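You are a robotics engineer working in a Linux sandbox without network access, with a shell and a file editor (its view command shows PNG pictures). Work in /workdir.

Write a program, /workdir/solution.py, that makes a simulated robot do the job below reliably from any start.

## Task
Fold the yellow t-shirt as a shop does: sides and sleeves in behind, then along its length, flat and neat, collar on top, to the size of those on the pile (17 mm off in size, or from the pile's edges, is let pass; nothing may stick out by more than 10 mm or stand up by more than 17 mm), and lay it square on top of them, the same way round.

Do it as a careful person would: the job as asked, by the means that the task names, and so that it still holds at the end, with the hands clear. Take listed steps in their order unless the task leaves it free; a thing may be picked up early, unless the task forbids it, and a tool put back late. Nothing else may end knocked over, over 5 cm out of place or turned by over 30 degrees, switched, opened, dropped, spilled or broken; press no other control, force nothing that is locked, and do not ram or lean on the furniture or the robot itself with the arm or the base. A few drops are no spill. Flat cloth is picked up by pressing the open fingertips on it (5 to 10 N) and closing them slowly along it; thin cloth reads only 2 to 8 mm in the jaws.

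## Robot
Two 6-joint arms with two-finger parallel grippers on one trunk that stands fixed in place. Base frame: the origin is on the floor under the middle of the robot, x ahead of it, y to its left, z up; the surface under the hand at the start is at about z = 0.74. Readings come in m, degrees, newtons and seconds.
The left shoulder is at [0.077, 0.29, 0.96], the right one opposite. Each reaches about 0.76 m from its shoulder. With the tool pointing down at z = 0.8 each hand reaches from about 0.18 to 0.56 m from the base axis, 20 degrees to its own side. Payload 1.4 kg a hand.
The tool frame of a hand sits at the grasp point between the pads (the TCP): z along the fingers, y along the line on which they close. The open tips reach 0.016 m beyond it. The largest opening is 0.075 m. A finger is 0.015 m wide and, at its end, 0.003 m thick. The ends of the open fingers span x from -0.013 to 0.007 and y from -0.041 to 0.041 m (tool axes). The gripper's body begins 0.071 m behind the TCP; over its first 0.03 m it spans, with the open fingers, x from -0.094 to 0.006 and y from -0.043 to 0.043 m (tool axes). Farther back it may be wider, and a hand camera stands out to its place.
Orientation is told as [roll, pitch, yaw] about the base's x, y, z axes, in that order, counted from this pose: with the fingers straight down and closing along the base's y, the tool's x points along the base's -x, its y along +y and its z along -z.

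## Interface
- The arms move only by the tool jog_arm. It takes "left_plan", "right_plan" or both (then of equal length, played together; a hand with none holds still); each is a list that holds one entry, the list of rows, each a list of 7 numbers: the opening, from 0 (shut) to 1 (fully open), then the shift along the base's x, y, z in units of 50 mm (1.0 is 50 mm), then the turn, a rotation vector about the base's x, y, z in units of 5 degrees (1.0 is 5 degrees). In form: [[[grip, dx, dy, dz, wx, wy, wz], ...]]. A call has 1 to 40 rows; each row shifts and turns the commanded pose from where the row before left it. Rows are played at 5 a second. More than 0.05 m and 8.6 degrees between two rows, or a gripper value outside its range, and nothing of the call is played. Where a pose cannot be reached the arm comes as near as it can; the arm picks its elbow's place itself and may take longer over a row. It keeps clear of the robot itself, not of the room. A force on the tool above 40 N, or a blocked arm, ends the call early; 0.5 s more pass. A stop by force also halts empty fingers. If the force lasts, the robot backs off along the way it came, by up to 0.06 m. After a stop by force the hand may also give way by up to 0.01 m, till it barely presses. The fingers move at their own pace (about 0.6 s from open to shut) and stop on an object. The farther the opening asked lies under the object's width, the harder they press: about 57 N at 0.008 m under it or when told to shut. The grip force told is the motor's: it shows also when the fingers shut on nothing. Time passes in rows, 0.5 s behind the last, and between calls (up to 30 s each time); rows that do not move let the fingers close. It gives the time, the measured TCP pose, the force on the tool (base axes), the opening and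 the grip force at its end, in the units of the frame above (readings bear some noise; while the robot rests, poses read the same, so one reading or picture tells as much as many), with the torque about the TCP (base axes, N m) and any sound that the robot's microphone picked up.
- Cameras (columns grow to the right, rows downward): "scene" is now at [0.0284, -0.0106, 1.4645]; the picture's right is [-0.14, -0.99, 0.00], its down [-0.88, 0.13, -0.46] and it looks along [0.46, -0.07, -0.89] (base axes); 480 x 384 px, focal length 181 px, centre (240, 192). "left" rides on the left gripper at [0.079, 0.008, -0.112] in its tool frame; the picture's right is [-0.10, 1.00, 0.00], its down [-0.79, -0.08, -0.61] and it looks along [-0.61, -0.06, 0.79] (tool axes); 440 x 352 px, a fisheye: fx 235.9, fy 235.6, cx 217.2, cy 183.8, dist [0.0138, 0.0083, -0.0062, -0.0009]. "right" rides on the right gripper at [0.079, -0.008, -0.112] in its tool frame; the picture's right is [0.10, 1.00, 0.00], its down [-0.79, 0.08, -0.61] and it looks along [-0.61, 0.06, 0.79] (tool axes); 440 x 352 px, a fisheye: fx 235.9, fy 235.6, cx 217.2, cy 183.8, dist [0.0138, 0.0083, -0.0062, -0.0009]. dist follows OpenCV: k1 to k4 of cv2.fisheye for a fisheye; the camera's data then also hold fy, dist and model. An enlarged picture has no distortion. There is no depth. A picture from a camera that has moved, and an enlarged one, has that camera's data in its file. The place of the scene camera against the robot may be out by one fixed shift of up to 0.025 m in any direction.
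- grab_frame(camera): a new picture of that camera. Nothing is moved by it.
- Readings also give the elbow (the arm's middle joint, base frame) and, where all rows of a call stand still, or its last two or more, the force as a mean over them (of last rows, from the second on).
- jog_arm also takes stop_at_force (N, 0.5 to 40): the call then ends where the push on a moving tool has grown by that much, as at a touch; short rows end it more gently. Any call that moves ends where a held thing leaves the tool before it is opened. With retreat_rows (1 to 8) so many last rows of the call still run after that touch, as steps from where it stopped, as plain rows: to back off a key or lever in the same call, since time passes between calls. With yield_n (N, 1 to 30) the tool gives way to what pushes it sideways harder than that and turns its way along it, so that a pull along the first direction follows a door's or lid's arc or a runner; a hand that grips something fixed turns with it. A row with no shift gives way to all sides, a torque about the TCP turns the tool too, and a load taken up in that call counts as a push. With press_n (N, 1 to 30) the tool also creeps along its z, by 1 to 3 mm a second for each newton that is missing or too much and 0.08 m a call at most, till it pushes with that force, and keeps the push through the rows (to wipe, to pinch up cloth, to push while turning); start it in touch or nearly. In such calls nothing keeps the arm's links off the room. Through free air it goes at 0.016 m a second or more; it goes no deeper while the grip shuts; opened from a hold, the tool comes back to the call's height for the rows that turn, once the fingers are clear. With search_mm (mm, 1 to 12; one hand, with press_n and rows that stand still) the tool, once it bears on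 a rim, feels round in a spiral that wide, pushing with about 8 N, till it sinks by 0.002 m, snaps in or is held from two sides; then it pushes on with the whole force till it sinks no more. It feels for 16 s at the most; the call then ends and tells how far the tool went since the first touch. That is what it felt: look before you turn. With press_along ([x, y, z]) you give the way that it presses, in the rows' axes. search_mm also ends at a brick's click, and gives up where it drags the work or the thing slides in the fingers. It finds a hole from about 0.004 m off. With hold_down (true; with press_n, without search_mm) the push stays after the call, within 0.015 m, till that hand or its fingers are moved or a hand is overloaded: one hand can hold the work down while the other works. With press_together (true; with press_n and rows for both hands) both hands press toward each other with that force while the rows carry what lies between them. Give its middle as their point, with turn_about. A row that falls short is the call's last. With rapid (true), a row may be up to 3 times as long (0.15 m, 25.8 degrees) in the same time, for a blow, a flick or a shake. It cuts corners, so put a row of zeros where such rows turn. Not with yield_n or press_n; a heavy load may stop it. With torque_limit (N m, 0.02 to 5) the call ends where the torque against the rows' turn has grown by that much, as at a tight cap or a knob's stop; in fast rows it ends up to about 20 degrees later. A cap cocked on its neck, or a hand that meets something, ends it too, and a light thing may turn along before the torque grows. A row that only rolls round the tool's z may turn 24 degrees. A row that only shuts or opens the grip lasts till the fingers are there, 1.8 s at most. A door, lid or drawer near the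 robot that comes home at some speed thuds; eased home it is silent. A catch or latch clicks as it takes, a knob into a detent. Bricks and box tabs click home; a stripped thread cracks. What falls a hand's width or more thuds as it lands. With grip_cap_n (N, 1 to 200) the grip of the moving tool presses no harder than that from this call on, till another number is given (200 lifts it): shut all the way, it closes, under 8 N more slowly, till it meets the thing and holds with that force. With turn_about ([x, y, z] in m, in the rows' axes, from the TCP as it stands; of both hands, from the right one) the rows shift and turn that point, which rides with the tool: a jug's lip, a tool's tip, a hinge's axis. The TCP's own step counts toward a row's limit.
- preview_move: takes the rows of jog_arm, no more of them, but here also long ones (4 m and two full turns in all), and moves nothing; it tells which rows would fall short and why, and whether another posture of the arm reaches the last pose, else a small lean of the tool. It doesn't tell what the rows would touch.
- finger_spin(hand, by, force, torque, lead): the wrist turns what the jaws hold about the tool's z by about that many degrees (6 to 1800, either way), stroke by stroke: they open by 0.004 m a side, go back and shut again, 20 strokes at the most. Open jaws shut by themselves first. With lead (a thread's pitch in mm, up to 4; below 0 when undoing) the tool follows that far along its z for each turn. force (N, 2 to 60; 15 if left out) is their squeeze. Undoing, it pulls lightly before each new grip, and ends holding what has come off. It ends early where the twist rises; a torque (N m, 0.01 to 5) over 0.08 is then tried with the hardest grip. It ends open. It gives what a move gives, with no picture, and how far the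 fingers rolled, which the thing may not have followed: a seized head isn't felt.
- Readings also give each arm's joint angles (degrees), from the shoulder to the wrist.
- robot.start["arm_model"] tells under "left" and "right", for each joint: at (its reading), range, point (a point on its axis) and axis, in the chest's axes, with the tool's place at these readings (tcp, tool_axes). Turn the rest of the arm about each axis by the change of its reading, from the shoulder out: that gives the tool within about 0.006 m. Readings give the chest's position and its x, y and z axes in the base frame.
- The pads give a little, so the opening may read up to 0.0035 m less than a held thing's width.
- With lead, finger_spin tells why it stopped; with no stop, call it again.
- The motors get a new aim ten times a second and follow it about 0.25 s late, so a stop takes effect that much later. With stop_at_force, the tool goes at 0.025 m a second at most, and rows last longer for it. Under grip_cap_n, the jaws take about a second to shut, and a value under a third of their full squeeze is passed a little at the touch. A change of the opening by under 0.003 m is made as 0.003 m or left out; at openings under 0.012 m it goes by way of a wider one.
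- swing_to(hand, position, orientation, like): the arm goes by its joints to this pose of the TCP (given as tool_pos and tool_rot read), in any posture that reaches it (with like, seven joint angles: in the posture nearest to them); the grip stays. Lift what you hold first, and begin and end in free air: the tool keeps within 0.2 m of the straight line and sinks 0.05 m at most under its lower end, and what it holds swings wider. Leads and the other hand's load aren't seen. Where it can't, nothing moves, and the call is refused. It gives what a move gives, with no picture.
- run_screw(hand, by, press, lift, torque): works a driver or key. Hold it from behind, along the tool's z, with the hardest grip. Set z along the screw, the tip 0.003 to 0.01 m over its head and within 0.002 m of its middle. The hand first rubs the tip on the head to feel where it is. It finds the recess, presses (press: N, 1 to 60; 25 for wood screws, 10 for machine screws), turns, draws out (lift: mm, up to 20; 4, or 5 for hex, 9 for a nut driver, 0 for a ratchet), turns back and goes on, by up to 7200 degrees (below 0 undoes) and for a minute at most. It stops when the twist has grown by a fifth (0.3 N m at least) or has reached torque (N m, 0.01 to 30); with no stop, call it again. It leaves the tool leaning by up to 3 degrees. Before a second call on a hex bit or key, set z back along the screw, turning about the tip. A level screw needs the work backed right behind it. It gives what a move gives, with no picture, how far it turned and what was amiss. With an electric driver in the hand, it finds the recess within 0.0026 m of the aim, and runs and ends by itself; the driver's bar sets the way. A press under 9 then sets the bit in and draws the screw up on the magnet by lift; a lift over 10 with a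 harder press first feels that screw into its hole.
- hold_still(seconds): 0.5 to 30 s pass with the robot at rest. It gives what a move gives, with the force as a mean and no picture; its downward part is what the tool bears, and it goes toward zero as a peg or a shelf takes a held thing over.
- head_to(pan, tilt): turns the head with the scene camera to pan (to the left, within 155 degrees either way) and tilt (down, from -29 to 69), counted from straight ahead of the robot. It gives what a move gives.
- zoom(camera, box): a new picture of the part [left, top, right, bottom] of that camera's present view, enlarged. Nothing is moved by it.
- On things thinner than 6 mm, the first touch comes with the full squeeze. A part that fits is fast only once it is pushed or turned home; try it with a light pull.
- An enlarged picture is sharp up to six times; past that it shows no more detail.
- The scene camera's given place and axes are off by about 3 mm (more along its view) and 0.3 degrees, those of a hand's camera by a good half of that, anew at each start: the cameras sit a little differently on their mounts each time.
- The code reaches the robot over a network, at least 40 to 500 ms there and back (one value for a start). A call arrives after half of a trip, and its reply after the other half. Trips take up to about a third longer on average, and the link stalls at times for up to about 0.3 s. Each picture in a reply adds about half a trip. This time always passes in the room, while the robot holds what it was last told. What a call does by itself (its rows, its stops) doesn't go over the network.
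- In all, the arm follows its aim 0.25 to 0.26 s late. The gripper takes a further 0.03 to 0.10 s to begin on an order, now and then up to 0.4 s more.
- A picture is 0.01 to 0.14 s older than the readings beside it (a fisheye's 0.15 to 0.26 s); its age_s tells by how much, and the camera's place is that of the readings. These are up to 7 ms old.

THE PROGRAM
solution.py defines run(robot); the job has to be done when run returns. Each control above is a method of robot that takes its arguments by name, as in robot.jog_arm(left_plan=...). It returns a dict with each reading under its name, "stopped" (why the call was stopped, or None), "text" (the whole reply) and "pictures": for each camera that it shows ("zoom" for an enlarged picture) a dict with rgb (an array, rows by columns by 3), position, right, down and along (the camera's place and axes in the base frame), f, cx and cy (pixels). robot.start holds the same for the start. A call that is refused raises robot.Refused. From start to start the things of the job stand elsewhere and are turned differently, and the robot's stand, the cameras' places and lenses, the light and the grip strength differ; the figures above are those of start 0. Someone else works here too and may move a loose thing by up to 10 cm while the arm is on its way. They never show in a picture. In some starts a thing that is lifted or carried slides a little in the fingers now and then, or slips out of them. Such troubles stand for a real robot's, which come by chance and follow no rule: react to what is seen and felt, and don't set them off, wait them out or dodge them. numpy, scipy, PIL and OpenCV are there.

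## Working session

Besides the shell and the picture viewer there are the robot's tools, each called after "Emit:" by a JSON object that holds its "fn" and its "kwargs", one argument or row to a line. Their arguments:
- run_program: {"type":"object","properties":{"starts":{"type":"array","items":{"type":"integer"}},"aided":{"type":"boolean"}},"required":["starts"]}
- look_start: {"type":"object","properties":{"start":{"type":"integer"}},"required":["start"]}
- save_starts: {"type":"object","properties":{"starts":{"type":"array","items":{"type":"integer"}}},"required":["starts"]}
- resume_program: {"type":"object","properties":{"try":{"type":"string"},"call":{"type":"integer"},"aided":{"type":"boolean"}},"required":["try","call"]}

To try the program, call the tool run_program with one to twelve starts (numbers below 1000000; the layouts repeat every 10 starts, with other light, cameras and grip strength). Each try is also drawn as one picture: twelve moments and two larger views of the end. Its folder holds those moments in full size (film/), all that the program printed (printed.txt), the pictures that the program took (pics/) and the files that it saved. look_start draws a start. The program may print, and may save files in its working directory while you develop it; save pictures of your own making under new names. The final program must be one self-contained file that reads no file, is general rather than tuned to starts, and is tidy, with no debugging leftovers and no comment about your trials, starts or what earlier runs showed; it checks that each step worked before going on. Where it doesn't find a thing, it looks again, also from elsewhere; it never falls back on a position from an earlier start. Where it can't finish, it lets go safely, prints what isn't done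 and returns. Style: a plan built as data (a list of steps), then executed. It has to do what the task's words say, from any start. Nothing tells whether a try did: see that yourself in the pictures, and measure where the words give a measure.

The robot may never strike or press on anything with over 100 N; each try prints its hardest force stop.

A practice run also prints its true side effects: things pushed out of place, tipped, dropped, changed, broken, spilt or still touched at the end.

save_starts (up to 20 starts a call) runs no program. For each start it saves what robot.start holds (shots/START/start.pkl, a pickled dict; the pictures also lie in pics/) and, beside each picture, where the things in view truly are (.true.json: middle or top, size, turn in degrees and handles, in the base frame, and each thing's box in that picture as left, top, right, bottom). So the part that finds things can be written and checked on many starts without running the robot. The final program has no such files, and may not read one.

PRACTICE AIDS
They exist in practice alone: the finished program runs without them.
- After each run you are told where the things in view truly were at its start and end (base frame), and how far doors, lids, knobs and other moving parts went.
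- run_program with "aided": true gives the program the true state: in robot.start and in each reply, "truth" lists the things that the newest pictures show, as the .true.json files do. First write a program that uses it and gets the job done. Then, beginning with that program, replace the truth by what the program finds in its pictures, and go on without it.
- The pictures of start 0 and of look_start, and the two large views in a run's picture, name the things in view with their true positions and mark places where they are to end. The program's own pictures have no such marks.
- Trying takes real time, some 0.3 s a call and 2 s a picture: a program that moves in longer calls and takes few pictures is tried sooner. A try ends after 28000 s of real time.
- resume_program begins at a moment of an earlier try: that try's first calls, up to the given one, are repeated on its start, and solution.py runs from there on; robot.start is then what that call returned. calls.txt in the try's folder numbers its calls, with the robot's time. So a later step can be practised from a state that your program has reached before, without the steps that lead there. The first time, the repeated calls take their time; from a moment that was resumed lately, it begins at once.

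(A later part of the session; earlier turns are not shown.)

```bash
cd /workdir && sed -n 512,560p dev/parts/f_job.py; cat dev/parts/e_body.py; cat dev/parts/a_head.py
```

```text
def carry_out(job, step):
    """Do a step until its check finds no fault. Returns the fault that remains, if any."""
    troubles = 0
    try:
        for _ in range(TRIES):
            if troubles == TROUBLES or not step.fault(job, **step.settings):
                break
            try:
                step.action(job, **step.settings)
            except Trouble as trouble:
                troubles += 1
                print(f"While trying to {step.what}: {trouble}.")
                job.recover()
        return step.fault(job, **step.settings)
    except (Trouble, Impasse, job.body.robot.Refused) as trouble:
        return str(trouble)


def run(robot):
    job = Job(robot)
    for number, step in enumerate(PLAN):
        fault = carry_out(job, step)
        if fault:
            with suppress(Trouble):
                job.clear_hands()
            undone = PLAN[number:]
            if step is not PUT_BACK and not carry_out(job, PUT_BACK):
                undone.remove(PUT_BACK)
            print(f"Giving up: {fault}. Not done: {'; '.join(step.what for step in undone)}.")
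            return
    print("The shirt lies folded on the pile.")
# ---------------------------------------------------------------------------------------------
# The robot

class Body:
    """The robot's moves and looks."""
    VIEWS = (0, 58), (-20, 58), (20, 58), (0, 45)
    TABLE_TOP = (0.12, -0.68), (0.95, 0.62)

    def __init__(self, robot):
        self.robot, self.readings = robot, robot.start
        self.arms = {name: Arm(name, robot.start) for name in HANDS}
        self.calibration = Calibration(self.arms)
        self.camera_rise = 0.0
        self.view = self.wide = None    # where the head was last turned, and the whole picture from there
        self.alarm = None               # the outline that last told of a moved thing; seen again, it tells nothing new
        self.astray = False             # whether a move has ended early, so that the commanded poses are in doubt

    def pose(self, hand):
        return self.arms[hand].pose

    def tip(self, hand):
        return self.arms[hand].tip(self.readings)

    def holds(self, hand):
        """Whether there is cloth in a hand's shut jaws."""
        if self.readings[hand + "_grasp_force"] < 8:
            self.readings = self.robot.hold_still(seconds=0.5)
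        return self.readings[hand + "_opening"] > 0.0008

    def place(self, x, y):
        """A place given from the robot's origin."""
        return self.calibration.origin + [x, y]

    def rows(self, waypoints):
        """The jog rows that lead the hands through their waypoints together; each leg takes one row or more."""
        paths = {hand: [] for hand in waypoints}
        for leg in zip(*waypoints.values()):
            ends = dict(zip(waypoints, leg))
            starts = {hand: path[-1] if path else self.pose(hand) for hand, path in paths.items()}
            changes = [np.subtract(ends[hand], starts[hand]) for hand in ends]
            count = 1 + int(max(max(norm(c[:3]) / 0.045, norm(c[3:6]) / 7.5) for c in changes))
            for hand, path in paths.items():
                path += between(starts[hand], ends[hand], count)
        plans = {hand: [] for hand in waypoints}
        for poses in zip(*paths.values()):
            rows = {hand: self.arms[hand].row(pose) for hand, pose in zip(paths, poses)}
            parts = 1 + int(max(max(norm(row[1:4]) / 0.98, norm(row[4:]) / 1.7) for row in rows.values()))
            for hand, row in rows.items():
                plans[hand] += [[float(row[0]), *map(float, row[1:] / parts)]] * parts
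        return plans

    def move(self, waypoints):
        try:
            plans = self.rows(waypoints)
            for first in range(0, max(map(len, plans.values())), 40):
                self.readings = self.robot.jog_arm(
                    **{hand + "_plan": [plan[first:first + 40]] for hand, plan in plans.items()})
                if self.readings["stopped"] or "out of reach" in self.readings["text"]:
                    raise Trouble(f"a move ended early ({self.readings['stopped'] or 'out of reach'})")
        except (Trouble, self.robot.Refused) as trouble:
            self.readings, self.astray = self.robot.hold_still(seconds=0.5), True
            for arm in self.arms.values():
                arm.restart(self.readings)
            raise Trouble(trouble) from None

    def park(self):
        """Take both hands up and out to the sides, where they hide nothing."""
        waypoints = {}
        for hand, sign in HANDS.items():
            now, rest = self.pose(hand), Pose(0.24, 0.53 * sign, 0.92)
            if norm(now.xy - rest.xy) > 0.01:
                raised = now.but(x=max(now.x, self.place(0.28, 0)[0]), z=max(now.z, 0.86), push=0)
                waypoints[hand] = [raised, raised.but(z=max(now.z, 0.88), roll=0), rest]
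        if waypoints:
            self.move(waypoints)
        if self.astray:
            for hand, arm in self.arms.items():
                with suppress(self.robot.Refused):
                    self.readings = self.robot.swing_to(
                        hand=hand, position=arm.told[0].tolist(), like=list(self.readings[hand + "_joint angles"]),
                        orientation=Rotation.from_matrix(arm.told[1]).as_euler("xyz", degrees=True).tolist())
            self.astray = False

    def hover(self, poses, outline, height):
        """Bring the hands to rest over their poses, and see that the thing with this outline is still in place."""
        self.move({hand: [pose.but(z=0.88, push=0), *[pose.but(push=0).moved(up=height)] * 3]
                   for hand, pose in poses.items()})
        _, now = self.close_up(green if outline.colour is green else deep_yellow, outline.level, outline.points)
        moved = now.has_left(outline) and (self.alarm is None or now.has_left(self.alarm))
        self.alarm = now if moved else None
        if moved:
            raise Trouble("something has been moved")
        if outline.colour is yellow:
            for hand in poses:
                picture = self.robot.grab_frame(camera=hand)["pictures"][hand]
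                self.calibration.sight(self.arms[hand], self.readings, picture, outline)

    def scene(self, reply, name):
        picture = reply["pictures"][name]
        return {**picture, "position": np.add(picture["position"], [0, 0, self.camera_rise])}

    def close_up(self, colour, level, points):
        """An enlarged scene picture round some points, and the outline of a colour in it."""
        low, high = points.min(0), points.max(0)
        corners = [[x, y, level] for x in (low[0], high[0]) for y in (low[1], high[1])]
        pixels = pixels_of(self.wide, np.array(corners))
        box = np.r_[pixels.min(0) - 12, pixels.max(0) + 12].clip(0, [480, 384] * 2)
        picture = self.scene(self.robot.zoom(camera="scene", box=box.tolist()), "zoom")
        return picture, Outline(picture, colour, low - 0.07, high + 0.07, level, 0.001)

    def survey(self, colour, level):
        """A close-up of the largest patch of a colour on the table, with the hands out of the way."""
        self.park()
        for view in self.VIEWS:
            if view != self.view:
                self.robot.head_to(pan=view[0], tilt=view[1])
                self.view = view
            self.wide = self.scene(self.robot.grab_frame(camera="scene"), "scene")
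            rough = Outline(self.wide, colour, *self.TABLE_TOP, level, 0.004)
            if rough.area > 0.015:
                return self.close_up(colour, level, rough.points)
        raise Trouble(f"nothing {colour.__name__.replace('_', ' ')} is to be seen on the table")


"""Fold the yellow t-shirt as a shop does and lay it square on the pile.

The shirt is folded on the table. As only one hand reaches the pile, its board is then pushed in front of the
robot, the packet is pulled up onto it with both hands, and the board is pushed back into its place.

Lengths are in metres and angles in degrees, unless a name says otherwise. Headings count from straight ahead
to the left. On a shirt, u runs from the hem to the collar and v to the left of that.
"""
from contextlib import suppress
from dataclasses import dataclass, field, replace
from itertools import product
from typing import Callable, NamedTuple

import cv2
import numpy as np
from numpy.linalg import norm
from scipy.ndimage import map_coordinates
from scipy.optimize import brentq, least_squares
from scipy.spatial.transform import Rotation

TABLE = 0.74
HANDS = {"left": 1, "right": -1}


class Trouble(Exception):
    """A step did not go as it should, but may be tried again."""


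class Impasse(Exception):
    """A step did not go as it should, and cannot be mended."""


def unit(heading):
    return np.array([np.cos(np.radians(heading)), np.sin(np.radians(heading))])


def axes(heading):
    """The directions along a heading and to its left, as rows."""
    return np.array([unit(heading), unit(heading + 90)])


def heading_of(vector):
    return float(np.degrees(np.arctan2(vector[1], vector[0])))


def wrapped(angle):
    return (angle + 180) % 360 - 180


def turn(axis, radians):
    """Rotation matrix about the x, y or z axis."""
    c, s = np.cos(radians), np.sin(radians)
    return np.array({"x": [[1, 0, 0], [0, c, -s], [0, s, c]],
                     "y": [[c, 0, s], [0, 1, 0], [-s, 0, c]],
                     "z": [[c, -s, 0], [s, c, 0], [0, 0, 1]]}[axis])
```

```bash
cd /workdir && cat dev/parts/b_arm.py dev/parts/c_see.py; cat dev/inject.py dev/wrap_inject.py dev/devrun.py
```

```text
# ---------------------------------------------------------------------------------------------
# The arms

UPPER_ARM = 0.264
FOREARM = np.array([0.245, 0.0, 0.06])
WRIST = 0.074
TIP_TO_WRIST = np.array([0.044, 0.0, 0.1824])
TIP_TO_TCP = np.array([0.0, 0.0, 0.016])
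EASY_STRETCH = 0.506                                    # shoulder to wrist, elbow still bent
EASY_WRIST = np.radians(-7)
EASY_TWIST = np.radians(112)
JOINT_STIFFNESS = np.array([80, 80, 80, 10, 10, 10.0])  # N m per radian
JOINT_FRICTION = np.radians([0.2, 0.85, 0.55, 0.55, 0.55, 0.45])
FULL_GAP = 0.075


class Pose(NamedTuple):
    """The point between the fingertips, the hand's attitude, the jaw gap and the downward push.

    At yaw 0 the jaws close along y and the hand camera is on the robot's side. Pitch leans the
    wrist towards the camera, about the closing line; roll leans it along that line.
    """
    x: float
    y: float
    z: float
    yaw: float = 0.0
    pitch: float = 0.0
    roll: float = 0.0
    gap: float = 0.0
    push: float = 0.0

    @property
    def xy(self):
        return np.array(self[:2])

    @property
    def attitude(self):
        yaw, pitch, roll = np.radians(self[3:6])
        return turn("z", yaw) @ turn("x", roll) @ turn("y", -pitch)

    def but(self, **changes):
        return self._replace(**changes)

    def moved(self, shift=(0, 0), up=0.0):
        return self._replace(x=self.x + shift[0], y=self.y + shift[1], z=self.z + up)

    def towards(self, other, part):
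        return Pose(*(np.array(self) * (1 - part) + np.array(other) * part))


def between(start, end, count):
    """Poses at even steps from just after start to end."""
    return [start.towards(end, (k + 1) / count) for k in range(count)]


def arc(start, end, height, count, skew=0.0):
    """Poses along half an ellipse from just after start to end; skew lowers its first half and raises its second."""
    return [start.towards(end, (1 - np.cos(a)) / 2).moved(up=height * np.sin(a) * (1 - skew * np.cos(a)))
            for a in np.linspace(0, np.pi, count + 1)[1:]]


class Arm:
    """Kinematics of one arm, and the pose that it was last told to take."""

    def __init__(self, name, readings):
        self.name, self.sign = name, HANDS[name]
        self.shoulder = np.array([0.06, 0.3 * self.sign, 0.96])
        self.origin = np.zeros(2)           # the robot's origin as the scene camera sees it
        self.joint_error = np.zeros(6)      # true joint angles less their readings
        self.leftover = np.zeros(6)         # the tip's shift and turn that these two do not explain
        self.restart(readings)

    @property
    def offset(self):
        return np.r_[self.origin, 0] + self.leftover[:3]

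    def forward(self, q):
        """Tip, attitude and Jacobian (shift, then turn) at the joint angles q."""
        a = turn("z", q[0])
        b = a @ turn("y", q[1])
        c = b @ turn("y", q[2])
        d = c @ turn("y", q[3])
        e = d @ turn("x", q[4])
        attitude = e @ turn("z", q[5])
        points = self.shoulder + np.cumsum(
            [np.zeros(3), 0.02 * a[:, 0], UPPER_ARM * b[:, 2], c @ FOREARM, -WRIST * d[:, 2], np.zeros(3)], axis=0)
        hinges = np.array([a[:, 2], a[:, 1], a[:, 1], a[:, 1], d[:, 0], e[:, 2]])
        tip = points[-1] - attitude @ TIP_TO_WRIST
        return tip, attitude, np.vstack([np.cross(hinges, tip - points).T, hinges.T])

    def inverse(self, tip, attitude):
        """Joint angles for a pose, and how far it strains the arm beyond its easy reach."""
        wrist = tip + attitude @ TIP_TO_WRIST - self.shoulder
        swing = np.arctan2(wrist[1], wrist[0])
        m = turn("z", -swing) @ attitude
        pitch = np.arctan2(m[0, 2], m[2, 2])
        out = np.hypot(wrist[0], wrist[1]) - 0.02 + WRIST * np.sin(pitch)
        up = wrist[2] + WRIST * np.cos(pitch)
        stretch, fore = np.hypot(out, up), norm(FOREARM)
        bend = np.arccos(np.clip((stretch ** 2 - UPPER_ARM ** 2 - fore ** 2) / (2 * UPPER_ARM * fore), -1, 1))
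        shoulder = np.arctan2(out, up) - np.arctan2(fore * np.sin(bend), UPPER_ARM + fore * np.cos(bend))
        elbow = bend - np.arctan2(FOREARM[0], FOREARM[2])
        q = [swing, shoulder, elbow, pitch - shoulder - elbow, -np.arcsin(m[1, 2]), np.arctan2(m[1, 0], m[1, 1])]
        return np.array(q), max(stretch - EASY_STRETCH, 0.1 * (q[3] - EASY_WRIST))

    def reach(self, tip, attitude):
        """Joint angles for a pose; the fingers lean outwards and twist as far as it takes to reach it."""
        swing = turn("z", np.arctan2(*(tip - self.shoulder)[1::-1]))

        def leaning(lean):
            return self.inverse(tip, swing @ turn("y", -lean) @ swing.T @ attitude)

        def strain(lean):
            return leaning(lean)[1]

        for _ in range(6):
            lean = next((lean for lean in np.arange(0, 1.4, 0.05) if strain(lean) <= 0), None)
            if lean is None:
                break
            q, _ = leaning(lean and brentq(strain, lean - 0.05, lean, xtol=1e-4))
            excess = q[5] - np.clip(q[5], -EASY_TWIST, EASY_TWIST)
            if abs(excess) < 0.005:
                return q
            attitude = attitude @ turn("z", -excess)
        raise Trouble(f"the {self.name} hand cannot reach {np.round(tip, 2)}")

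    def level(self, pose, limit):
        """A pose pitched on towards a limit until the arm reaches it with no other lean."""
        for pitch in np.linspace(pose.pitch, limit, 60):
            if self.inverse(np.array(pose[:3]) - self.offset, pose.but(pitch=pitch).attitude)[1] <= 0:
                break
        return pose.but(pitch=pitch)

    def read(self, readings):
        """Tip and attitude as the motors tell them."""
        attitude = Rotation.from_euler("xyz", readings[self.name + "_tool_rot"], degrees=True).as_matrix()
        return np.array(readings[self.name + "_tool_pos"]) - attitude @ TIP_TO_TCP, attitude

    def tip(self, readings):
        """Where the tip truly is, as far as its errors are known."""
        q, _ = self.inverse(*self.read(readings))
        return self.forward(q + self.joint_error)[0] + self.offset

    def restart(self, readings):
        """Take the measured pose as the commanded one, as the robot does after a stop."""
        tip, attitude = self.read(readings)
        self.told = tip + attitude @ TIP_TO_TCP, attitude
        self.q, self.slip = self.inverse(tip, attitude)[0], np.zeros(6)
        yaw, roll, pitch = Rotation.from_matrix(attitude).as_euler("ZXY", degrees=True)
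        shut = readings[self.name + "_grasp_force"] > 5
        self.pose = Pose(*self.tip(readings), yaw, -pitch, roll, 0.0 if shut else readings[self.name + "_opening"])

    def row(self, pose):
        """The jog row to a pose. It aims beyond it by what the soft joints give under friction and push."""
        unturn = Rotation.from_rotvec(-self.leftover[3:]).as_matrix()
        q = self.reach(np.array(pose[:3]) - self.offset, unturn @ pose.attitude) - self.joint_error
        self.slip = np.clip(self.slip + (q - self.q) / np.radians(0.4), -1, 1)
        self.q, self.pose = q, pose
        give = -pose.push * self.forward(q)[2][2] / JOINT_STIFFNESS
        tip, attitude, _ = self.forward(q + JOINT_FRICTION * self.slip + give)
        tcp = tip + attitude @ TIP_TO_TCP
        spin = Rotation.from_matrix(attitude @ self.told[1].T).as_rotvec(degrees=True)
        row = np.r_[np.clip(pose.gap / FULL_GAP, 0, 1), (tcp - self.told[0]) / 0.05, spin / 5]
        self.told = tcp, attitude
        return row


# ---------------------------------------------------------------------------------------------
# Pictures

def yellow(r, g, b):
    """Above zero where a pixel shows the yellow shirt; it pales in bright light."""
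    return np.minimum((0.34 + 0.0015 * np.maximum(g, 75)) * g - b, np.minimum(r - 0.92 * g, g - 0.45 * r)) - 2


def deep_yellow(r, g, b):
    """Like yellow, but strict enough to leave out the wooden board under the pile."""
    return np.minimum(yellow(r, g, b + 0.08 * g), g - 45)


def green(r, g, b):
    """Above zero where a pixel shows the top shirt of the pile."""
    return np.minimum(0.8 * g - r, 0.8 * g - b) - 2


def table_top(r, g, b):
    """Above zero where a pixel is nearly as bright as the table top, which fills the last rows."""
    light = r + g + b
    return light - 0.7 * np.median(light[-10:])


def pixels_of(picture, points):
    """Where points appear in a picture without distortion."""
    rays = points - picture["position"]
    depth = rays @ picture["along"]
    return np.stack([picture["cx"] + picture["f"] * (rays @ picture["right"]) / depth,
                     picture["cy"] + picture["f"] * (rays @ picture["down"]) / depth], axis=-1)


def rays_of(picture, pixels):
    """Directions in which a fisheye camera sees pixels."""
    plane = (pixels + 0.5 - [picture["cx"], picture["cy"]]) / [picture["f"], picture["fy"]]
    radius = angle = norm(plane, axis=1) + 1e-9
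    for _ in range(5):
        angle = radius / np.polyval([*picture["dist"][::-1], 1], angle ** 2)
    local = np.column_stack([plane * (np.sin(angle) / radius)[:, None], np.cos(angle)])
    return local @ np.array([picture["right"], picture["down"], picture["along"]])


def mask_of(rgb, colour):
    score = colour(*cv2.split(cv2.GaussianBlur(rgb.astype(np.float32), (0, 0), 0.7)))
    return cv2.medianBlur((score > 0).astype(np.uint8), 5)


def largest_patches(mask, count=1):
    """The largest connected patches of a mask, with their holes filled."""
    contours, _ = cv2.findContours(mask, cv2.RETR_EXTERNAL, cv2.CHAIN_APPROX_NONE)
    patches = np.zeros_like(mask)
    for contour in sorted(contours, key=cv2.contourArea)[-count:]:
        cv2.drawContours(patches, [contour], 0, 1, cv2.FILLED)
    return patches


def border_of(patch):
    """The points (column, row) between the pixels of a patch and those beside it."""
    across = np.argwhere(patch[:, 1:] != patch[:, :-1])[:, ::-1] + [0.5, 0]
    down = np.argwhere(patch[1:] != patch[:-1])[:, ::-1] + [0, 0.5]
    return np.vstack([across, down])


class Outline:
    """The largest patch of a colour in a scene picture, seen from above on a level plane."""

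    def __init__(self, picture, colour, low, high, level, cell):
        self.low, self.level, self.cell, self.colour = np.array(low), level, cell, colour
        x, y = np.meshgrid(np.arange(low[0], high[0], cell), np.arange(low[1], high[1], cell))
        pixels = (pixels_of(picture, np.dstack([x, y, np.full_like(x, level)])) - 0.5).astype(np.float32)
        self.rgb = cv2.remap(picture["rgb"], pixels, None, cv2.INTER_LINEAR)
        self.mask = mask_of(self.rgb, colour)
        self.patch = largest_patches(self.mask)
        self.area = self.patch.sum() * cell ** 2
        self.points = self.low + cell * border_of(self.patch)
        inside, outside = (cv2.distanceTransform(m, cv2.DIST_L2, cv2.DIST_MASK_PRECISE)
                           for m in (self.patch, 1 - self.patch))
        self.field = cell * (outside - inside + self.patch - 0.5)

    def distance(self, points):
        """How far points lie outside the patch."""
        return map_coordinates(self.field, ((points - self.low) / self.cell).T[::-1], order=1, mode="nearest")

    def has_left(self, other):
        """Whether the colour, in any patch, now shows well away from where it did in another outline's picture."""
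        before = cv2.dilate(other.mask | other.patch, cv2.getStructuringElement(cv2.MORPH_ELLIPSE, (13, 13)))
        spots = np.argwhere(self.mask) + (self.low - other.low)[::-1] / self.cell
        return np.sum(map_coordinates(before, spots.T, order=0) == 0) * self.cell ** 2 > 4e-4

    def inset(self, point, heading, depth):
        """A point moved along a heading so that the edge lies that deep ahead of it."""
        ways = np.arange(-0.02, depth + 0.03, 0.0005)
        beyond = np.flatnonzero(self.distance(point + ways[:, None] * unit(heading)) > 0)
        return point + (ways[beyond[0]] - depth) * unit(heading) if len(beyond) else point


# ---------------------------------------------------------------------------------------------
# The shirts

HALF_PATTERN = np.array([(0, 0.1665), (0.264, 0.167), (0.2485, 0.205), (0.338, 0.26), (0.346, 0.255),
                         (0.409, 0.141), (0.441, 0.064), (0.452, 0.053), (0.439, 0.033), (0.4345, 0.0)])
PATTERN = np.vstack([HALF_PATTERN, HALF_PATTERN[-2::-1] * [1, -1]])
BODY_HALF, SHOULDER, COLLAR = 0.1665, 0.43, 0.452
MIDDLE = COLLAR / 2


def outside_polygon(polygon, points):
    """How far points lie outside a polygon."""
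    edges = np.roll(polygon, -1, axis=0) - polygon
    rays = points[:, None] - polygon
    along = np.clip((rays * edges).sum(2) / (edges * edges).sum(1), 0, 1)
    distance = norm(rays - along[..., None] * edges, axis=2).min(1)
    spans = (rays[..., 1] < 0) != (rays[..., 1] < edges[:, 1])
    before = (rays[..., 1] * edges[:, 0] - rays[..., 0] * edges[:, 1]) * edges[:, 1] > 0
    return np.where((spans & before).sum(1) % 2, -distance, distance)


def best_fit(misses, guess):
    """The values near a guess that make most misses small; large misses count less and less."""
    for scale in np.geomspace(0.02, 0.002, 12):
        miss = misses(guess)
        slope = np.array([misses(guess + step) - miss for step in 1e-4 * np.eye(len(guess))]) / 1e-4
        trusted = slope / (1 + (miss / scale) ** 2)
        guess = guess - np.linalg.solve(trusted @ slope.T + 0.2 * np.eye(len(guess)), trusted @ miss)
    return guess


@dataclass
class Shirt:
    """Where a shirt lies, and where its creases are.

    The creases "left" and "right" hold their distance from the middle line at the hem and at the
    shoulder; the crease "end" holds its u at the left and at the right. The hem lies at the u by
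    which the cloth has crept together.
    """
    centre: np.ndarray
    heading: float
    creases: dict = field(default_factory=dict)
    outline: Outline = None
    hem: float = 0.0

    def at(self, u, v):
        return self.centre + (u - MIDDLE) * unit(self.heading) + v * unit(self.heading + 90)

    def local(self, points):
        return (points - self.centre) @ axes(self.heading).T + [MIDDLE, 0]

    def half_width(self, side, u):
        hem, shoulder = self.creases.get(side, (BODY_HALF, BODY_HALF))
        return hem + (shoulder - hem) * u / SHOULDER

    def end(self, v):
        left, right = self.creases.get("end", (self.hem, self.hem))
        return (left + right) / 2 + (left - right) * v / 0.19

    def across(self, u):
        """The v of the middle between the two side creases."""
        return (self.half_width("left", u) - self.half_width("right", u)) / 2 if len(self.creases) > 1 else 0.0

    @property
    def axis(self):
        """The heading of the line midway between the sides."""
        return self.heading + heading_of([SHOULDER, self.across(SHOULDER) - self.across(0)])

    @property
    def length(self):
        return COLLAR - self.end(0)

    @property
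    def width(self):
        return sum(self.half_width(side, COLLAR - self.length / 2) for side in HANDS)

    @property
    def middle(self):
        u = COLLAR - self.length / 2
        return self.at(u, self.across(u))

    def distance(self, points):
        """How far points lie outside the shirt as it should look with these creases."""
        local = self.local(points)
        u, v = local.T
        distances = [outside_polygon(PATTERN, local), self.end(v) - u]
        distances += [sign * v - self.half_width(side, u) for side, sign in HANDS.items() if side in self.creases]
        return np.max(distances, axis=0)

    def samples(self):
        """Points of the shirt, one for each square centimetre."""
        grid = self.centre + np.mgrid[-0.36:0.36:0.01, -0.36:0.36:0.01].reshape(2, -1).T
        return grid[self.distance(grid) < 0]

    def misfit(self):
        """How far the outline that was seen lies from the one that these creases give, on average."""
        return np.abs(self.distance(self.outline.points)).mean()

    def placed(self, outline, span):
        """This shirt, laid roughly on an outline and turned by up to span degrees."""
        u, v = self.local(self.samples()).mean(0)
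        weight = outline.low + outline.cell * np.argwhere(outline.patch).mean(0)[::-1]
        points = outline.points[::max(1, len(outline.points) // 100)]
        shirts = [replace(self, heading=self.heading + twist) for twist in range(-span, span + 1, 5)]
        shirts = [replace(shirt, centre=shirt.centre + weight - shirt.at(u, v)) for shirt in shirts]
        return min(shirts, key=lambda shirt: np.abs(shirt.distance(points)).mean())

    def fitted(self, outline, camera=None):
        """This shirt, moved onto an outline. With the camera's place, also how much higher that truly is."""
        points = outline.points[::max(1, len(outline.points) // 300)]

        def shirt(x):
            creases = dict(zip(self.creases, x[5:].reshape(-1, 2)))
            return Shirt(x[:2], 100 * x[2], creases, outline, x[4] if creases else 0.0)

        def misses(x):
            seen = points if camera is None else points + (points - camera[:2]) * x[3] / (camera[2] - outline.level)
            return np.r_[shirt(x).distance(seen), 0.2 * (x - guess)[4:]]

        guess = np.r_[self.centre, self.heading / 100, 0, self.hem, np.ravel(list(self.creases.values()))]
        best = best_fit(misses, guess)
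        return shirt(best), best[3]

    def followed(self, outline, heading):
        """This shirt, moved as a whole onto the half of an outline that lies towards a heading."""
        points = outline.points[(outline.points - self.middle) @ unit(heading) > 0.025]
        if len(points) < 200:
            raise Trouble("too little of the shirt is to be seen")

        def shirt(x):
            return replace(self, centre=x[:2], heading=100 * x[2], outline=outline)

        return shirt(best_fit(lambda x: shirt(x).distance(points[::5]), np.r_[self.centre, self.heading / 100]))


from devrun import *
import sys
CASES={0:(3,'l',.25),1:(3,'r',.25),2:(3,'l',.7),3:(5,'r',.7),4:(5,'l',.4),5:(7,'l',.2),6:(7,'r',.5),7:(7,'l',.8),8:(11,'l',.25),9:(11,'r',.6),10:(11,'lr',.75),11:None}
def inject(job,px,case):
    body=job.body;old=body.move;done=set()
    if case is None:
        for name in('slide','fold_side','fold_length'):
            pass
        hover=body.hover
        def moved(poses,outline,h):
            if px.tag in('s1','s3','s7','s9','s11','s13') and px.tag not in done:
                done.add(px.tag);a=np.random.default_rng(len(done)).uniform(0,360);s=.03*unit(a)
                outline=copy.copy(outline);outline.low=outline.low+s;outline.points=outline.points+s
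                poses={k:p.moved(s) for k,p in poses.items()};log('INJECT moved',mm(s))
            return hover(poses,outline,h)
        body.hover=moved;return
    step,hands,part=case;hands=[h for h in HANDS if h[0] in hands]
    def move(w):
        if done or px.tag!=f's{step}' or sys._getframe(1).f_code.co_name!='carry': return old(w)
        done.add(1);k=int(part*len(w['left']));log('INJECT slip',case)
        old({h:p[:k] for h,p in w.items()})
        old({h:[body.pose(h).but(gap=.04)]*4+[body.pose(h).but(gap=.04).moved(up=u) for u in(.015,.03,.03)]+[body.pose(h).moved(up=.03)]*4 for h in hands})
        px.zoom(camera='scene',box=[130,70,390,278])
        body.readings,body.astray=px.hold_still(seconds=.5),True
        for arm in body.arms.values(): arm.restart(body.readings)
        raise Trouble('a move ended early (slip)')
    body.move=move
def go(robot,cases=CASES,base=1300):
    job,px=begin(robot);inject(job,px,cases[number()-base])
    core.print=lambda *a:(log('PRINT',*a),print(*a))
    old=core.carry_out
    def carry_out(j,st):
        i=next(i for i,s in enumerate(core.PLAN) if s is st);px.tag=f's{i}';log('##',i,st.what);f=old(j,st)
        if not f: save(job,px,i)
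        if px.truth and i in(5,7,8,11,12,13): log('TRUTH',i,skew(px.truth),onpile(px.T) if i>10 else '')
        return f
    core.carry_out=carry_out;core.Job,J=(lambda r:job),core.Job
    core.run(px)
import sys; sys.path.insert(0,'/workdir/dev')
from inject import go
def run(robot):
    go(robot)
import os,re,time,pickle,shutil,copy,traceback,numpy as np,cv2
import core
from core import *
np.set_printoptions(precision=1,suppress=True,linewidth=200)
LOG=None
def log(*a):
    global LOG
    if LOG is None: LOG=open('log.txt','w')
    print(*a,file=LOG,flush=True)
def number(): return int(re.search(r'start(\d+)',os.getcwd()).group(1))
def mm(x): return np.round(np.array(x,float)*1000,1)
class Proxy:
    def __init__(s,r,n=0): s.r=r;s.start=r.start;s.Refused=r.Refused;s.n=n;s.tag='';s.t0=time.time();s.job=None;s.truth=None;s.k=0;s.T={}
    def __getattr__(s,name):
        def call(**k):
            import sys
            s.n+=1;r=getattr(s.r,name)(**k)
            for t in r.get('truth') or []:
                s.T[t['name'].split()[-2]]=t
                if 'yellow' in t['name']: s.truth=t
            if name=='jog_arm':
                f=sys._getframe(2).f_code.co_name
                if f in('carry','rub','move'): f=sys._getframe(3).f_code.co_name
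                for h in HANDS:
                    if h+'_plan' in k and (f!='park' or r['stopped']):
                        a=s.job.body.arms[h]
                        log(f"  {s.n:3d} {f[:10]:10s} t={r['time_s']:.0f} w={time.time()-s.t0:.0f} {h[0]} p={np.round(np.array(a.pose[:3])*1000).astype(int)} o={np.round(a.pose[3:6]).astype(int)} err={mm(a.tip(r)-a.pose[:3])} F={np.array(r[h+'_ft_force'])} op={r[h+'_opening']*1000:.1f} gf={r[h+'_grasp_force']:.0f}"+(f" STOP={r['stopped']}" if r['stopped'] else ''))
                ex=[l for l in r['text'].split('\n') if l and not re.match(r'(stops so|time_s|left_|right_|chest|head|left joints|right joints)',l)]
                if ex: log('     ',ex)
            for c,p in (r.get('pictures') or {}).items():
                if c=='zoom' and s.tag.startswith('s11') and s.truth: log(f'  {s.n:3d} TRUE',onpile(s.T))
                if c!='scene':
                    nm=f'{s.tag}_{s.n:03d}_{c}'
                    cv2.imwrite(nm+'.png',p['rgb'][...,::-1])
                    if c=='zoom': p={**p,'position':np.add(p['position'],[0,0,s.job.body.camera_rise])}
                    pickle.dump((p,r.get('truth'),{k:v for k,v in s.job.body.readings.items() if k not in('pictures','text')}),open(nm+'.pkl','wb'))
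            return r
        return call
def describe(s):
    d=s.distance(s.outline.points)
    return f"m={mm(s.middle)} h={s.heading:.1f} ax={s.axis:.1f} "+' '.join(f'{k}={mm(v)}' for k,v in s.creases.items())+f" W={s.width*1000:.0f} L={s.length*1000:.0f} res={np.abs(d).mean()*1000:.1f} out={d.max()*1000:.1f} in={d.min()*1000:.1f}"
def instrument(job,px):
    for name in('look_at_shirt','look_at_pile','top_of_pile')[:2]:
        def f(*a,old=getattr(job,name),name=name,**k):
            s=old(*a,**k);log(f'  {px.n:3d} {name[8:]}',describe(s),*(['top',px.truth['top_z']] if px.truth else []));return s
        setattr(job,name,f)
    def drift(old=job.look_at_pull):
        d=old();log(f'  {px.n:3d} drift {d*1000:.1f} creep {job.creep*1000:.1f}');return d
    job.look_at_pull=drift
    def follow(h,old=job.follow_shirt):
        a=job.shirt;s=old(h);log(f'  {px.n:3d} follow',mm(s.middle-a.middle),f'{s.heading-a.heading:.1f}','hands',*[mm(s.local(job.body.tip(h)[:2])) for h in HANDS]);return s
    job.follow_shirt=follow
    def hover(*a,old=job.body.hover,**k):
        t=px.tag;px.tag=t+'h'
        try: return old(*a,**k)
        finally: px.tag=t
    job.body.hover=hover
    def fp(b,g,t,old=core.first_push):
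        w,k=old(b,g,t);log(f'  {px.n:3d} plan way={w*1000:.0f} bend={k:.1f} from',b*[1e3,1e3,1],'to',pushed(b,w,k)*[1e3,1e3,1],'goal',g*[1e3,1e3,1]);return w,k
    core.first_push=fp
    cal=job.body.calibration
    def sight(arm,*a,old=cal.sight,**k):
        b=arm.tip(a[0]);old(arm,*a,**k);log(f'  {px.n:3d} sight',arm.name[0],mm(arm.tip(a[0])-b))
    cal.sight=sight
def save(job,px,i):
    b=job.body
    st=dict(job={k:v for k,v in job.__dict__.items() if k!='body' and not callable(v)},body={k:v for k,v in b.__dict__.items() if k not in('robot','calibration','readings','move') and not callable(v)},
            cal={k:v for k,v in b.calibration.__dict__.items() if not callable(v)},n=px.n)
    pickle.dump(st,open(f'state_{i}.pkl','wb'));log(f'== state {i} saved at call {px.n}')
def begin(robot,state=None):
    shutil.copy('/workdir/dev/core.py','core_used.py')
    px=Proxy(robot);job=Job(px);px.job=job
    if state:
        st=pickle.load(open(state,'rb'))
        job.__dict__.update(st['job']);job.body.__dict__.update(st['body']);job.body.calibration.__dict__.update(st['cal']);px.n=st['n']
    instrument(job,px)
    return job,px
def steps(job,px,first,last,go_on=False):
    core.print=lambda *a:(log('PRINT',*a),print(*a))
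    for i,st in list(enumerate(core.PLAN))[first:last]:
        px.tag=f's{i}';log('##',i,st.what)
        try: fault=carry_out(job,st._replace(fault=lenient(st) if go_on else st.fault))
        except Trouble as e: fault=f'(raised) {e}'
        if fault:
            log('FAULT',fault);print('FAULT',i,fault)
            try: px.zoom(camera='scene',box=[120,80,400,304])
            except Exception: pass
            return False
        save(job,px,i)
        if px.truth and i in(5,7,8,11,12,13): log('TRUTH',i,skew(px.truth),onpile(px.T) if i>10 else cuffs(job,px) if i==7 else '')
    return True
def lenient(st):
    def f(job,**k):
        try: return st.fault(job,**k)
        except Impasse as e: log('IGNORED',e)
    return f
def closeups(job,px,names=('let_go',)):
    for name in names:
        def f(*a,old=getattr(job,name),name=name,**k):
            t=px.tag;px.tag=t+name[0]
            for h in HANDS: px.grab_frame(camera=h)
            px.zoom(camera='scene',box=[130,90,390,298])
            px.tag=t;return old(*a,**k)
        setattr(job,name,f)
def ticket():
    import fcntl
    with open('/workdir/dev/ticket','a+') as f:
        fcntl.flock(f,fcntl.LOCK_EX);f.seek(0);n=f.read().split().count(str(number()));f.write(f'{number()}\n')
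    return n
def filmed(job,px,fn,cuts,box=[150,70,410,278],hands=HANDS):
    body=job.body;old=body.move
    def move(w,*a,**k):
        import sys
        n=len(list(w.values())[0])
        if fn not in(sys._getframe(1).f_code.co_name,sys._getframe(2).f_code.co_name) or n<=max(cuts): return old(w,*a,**k)
        for i,j in zip([0]+cuts,cuts+[n]):
            old({h:p[i:j] for h,p in w.items()},*a,**k)
            t=px.tag;px.tag=t+'f'
            for h in hands: px.grab_frame(camera=h)
            px.zoom(camera='scene',box=box);px.tag=t
    body.move=move

def skew(t):
    c=np.array(t['own_corners'])[:,:2];n=np.array(t['neck'][:2]);C=np.array(t['corners'])[:,:2]
    hem=c[:2].mean(0);d=c[1]-c[0];w=np.linalg.norm(d);d/=w
    return f"hemspread={w*1000:.0f} neck-hem lateral={(n-hem)@d*1000:.0f} along={(n-hem)@np.array([-d[1],d[0]])*1000:.0f} sides={np.round(np.linalg.norm(C-np.roll(C,1,0),axis=1)*1000)} top={t['top_z']}"

def onpile(T):
    g=T['green'];h=g['yaw']+90;A=np.array([unit(h),unit(h+90)]);c=np.array(g['centre'][:2])
    f=lambda p:np.round((np.array(p)[...,:2]-c)@A.T*1000).astype(int).tolist()
    y=T['yellow']
    return f"green={np.round(c*1000)} h={h:.0f} blue={f(T['blue']['centre'])} yellow={f(y['centre'])} box={f(y['corners'])} hem={f(y['own_corners'][:2])} neck={f(y['neck'])} top={y['top_z']}"

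def cuffs(job,px):
    t=px.truth;s=job.shirt;C=np.array(t['corners'])[:,:2];c=C.mean(0);h=np.array(t['own_corners'])[:2,:2]
    A=np.array([unit(s.axis),unit(s.axis+90)])
    return f"cuffs={mm((np.array(t['own_corners'])[2:,:2]-c)@A.T).tolist()} neck={mm((np.array(t['neck'][:2])-c)@A.T)} hem={mm((h.mean(0)-c)@A.T)} top={t['top_z']}"
```

```bash
cd /workdir && for s in 1302 1306 1307 1308 1309 1310; do echo == $s; ls runs/062_start$s | head -30 | tr '\n' ' '; echo; tail -25 runs/062_start$s/printed.txt; done
```

```text
== 1302
calls.txt core_used.py film film.png log.txt pics printed.txt s0_004_zoom.pkl s0_004_zoom.png s0_006_zoom.pkl s0_006_zoom.png s0_008_zoom.pkl s0_008_zoom.png s1_016_zoom.pkl s1_016_zoom.png s1h_010_zoom.pkl s1h_010_zoom.png s1h_011_left.pkl s1h_011_left.png s1h_012_right.pkl s1h_012_right.png s3_022_zoom.pkl s3_022_zoom.png s3_025_zoom.pkl s3_025_zoom.png s3_033_zoom.pkl s3_033_zoom.png s3_035_zoom.pkl s3_035_zoom.png s3h_018_zoom.pkl 
While trying to fold the near side in: a move ended early (slip).
Giving up: the left side is folded askew. Not done: fold the near side in; draw the shirt nearer; fold the far side in; turn the collar towards the robot; fold the shoulders over to the hem; make room for the pile; push the pile in front of the shirt; line the shirt up with the pile; pull the shirt onto the pile; pat the shirt flat.
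== 1306
calls.txt core_used.py film film.png log.txt pics printed.txt s0_004_zoom.pkl s0_004_zoom.png s0_006_zoom.pkl s0_006_zoom.png s0_008_zoom.pkl s0_008_zoom.png s1_016_zoom.pkl s1_016_zoom.png s1h_010_zoom.pkl s1h_010_zoom.png s1h_011_left.pkl s1h_011_left.png s1h_012_right.pkl s1h_012_right.png s3_022_zoom.pkl s3_022_zoom.png s3_027_zoom.pkl s3_027_zoom.png s3h_018_zoom.pkl s3h_018_zoom.png s3h_019_right.pkl s3h_019_right.png s3h_020_left.pkl 
While trying to fold the shoulders over to the hem: a move ended early (slip).
Giving up: the shirt is folded askew along its length. Not done: fold the shoulders over to the hem; make room for the pile; push the pile in front of the shirt; line the shirt up with the pile; pull the shirt onto the pile; pat the shirt flat.
== 1307
calls.txt core_used.py film film.png log.txt pics printed.txt s0_004_zoom.pkl s0_004_zoom.png s0_006_zoom.pkl s0_006_zoom.png s0_008_zoom.pkl s0_008_zoom.png s1_016_zoom.pkl s1_016_zoom.png s1h_010_zoom.pkl s1h_010_zoom.png s1h_011_left.pkl s1h_011_left.png s1h_012_right.pkl s1h_012_right.png s3_022_zoom.pkl s3_022_zoom.png s3_027_zoom.pkl s3_027_zoom.png s3h_018_zoom.pkl s3h_018_zoom.png s3h_019_right.pkl s3h_019_right.png s3h_020_left.pkl 
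While trying to fold the shoulders over to the hem: a move ended early (slip).
Giving up: the shirt is folded askew along its length. Not done: fold the shoulders over to the hem; make room for the pile; push the pile in front of the shirt; line the shirt up with the pile; pull the shirt onto the pile; pat the shirt flat.
== 1308
calls.txt core_used.py film film.png log.txt pics printed.txt s0_004_zoom.pkl s0_004_zoom.png s0_006_zoom.pkl s0_006_zoom.png s0_008_zoom.pkl s0_008_zoom.png s11_108_zoom.pkl s11_108_zoom.png s11_110_zoom.pkl s11_110_zoom.png s11_118_zoom.pkl s11_118_zoom.png s11_126_zoom.pkl s11_126_zoom.png s11_128_zoom.pkl s11_128_zoom.png s11_130_zoom.pkl s11_130_zoom.png s11_132_zoom.pkl s11_132_zoom.png s11_139_zoom.pkl s11_139_zoom.png s11_144_zoom.pkl 
While trying to pull the shirt onto the pile: a move ended early (slip).
Giving up: the shirt is not of the pile's size. Not done: pat the shirt flat.
== 1309
calls.txt core_used.py film film.png log.txt pics printed.txt s0_004_zoom.pkl s0_004_zoom.png s0_006_zoom.pkl s0_006_zoom.png s0_008_zoom.pkl s0_008_zoom.png s10_106_zoom.pkl s10_106_zoom.png s10h_100_zoom.pkl s10h_100_zoom.png s10h_101_left.pkl s10h_101_left.png s10h_102_right.pkl s10h_102_right.png s11_108_zoom.pkl s11_108_zoom.png s11_110_zoom.pkl s11_110_zoom.png s11_118_zoom.pkl s11_118_zoom.png s11_126_zoom.pkl s11_126_zoom.png s11_128_zoom.pkl 
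While trying to pull the shirt onto the pile: a move ended early (slip).
Giving up: the shirt does not lie square on the pile. Not done: pull the shirt onto the pile; pat the shirt flat; push the pile back into its place.
== 1310
calls.txt core_used.py film film.png log.txt pics printed.txt s0_004_zoom.pkl s0_004_zoom.png s0_006_zoom.pkl s0_006_zoom.png s0_008_zoom.pkl s0_008_zoom.png s11_091_zoom.pkl s11_091_zoom.png s11_093_zoom.pkl s11_093_zoom.png s11_101_zoom.pkl s11_101_zoom.png s11_108_zoom.pkl s11_108_zoom.png s11_110_zoom.pkl s11_110_zoom.png s11_112_zoom.pkl s11_112_zoom.png s11_114_zoom.pkl s11_114_zoom.png s11_126_zoom.pkl s11_126_zoom.png s11_128_zoom.pkl 
While trying to pull the shirt onto the pile: a move ended early (slip).
While trying to pull the shirt onto the pile: a move ended early (stopped in row 5 (right hand): the force on the tool passed its limit at 40 N (the readings are from after the stop); the commanded pose is now the measured one).
While trying to pull the shirt onto the pile: a move ended early (stopped in row 13 (right hand): the force on the tool passed its limit at 40 N (the readings are from after the stop); the commanded pose is now the measured one).
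While trying to pull the shirt onto the pile: the left hand cannot reach [ 0.2 -0.5  0.9].
While trying to pull the shirt onto the pile: the left hand cannot reach [ 0.2 -0.5  0.9].
Giving up: the shirt is not on the pile. Not done: pull the shirt onto the pile; pat the shirt flat.
```

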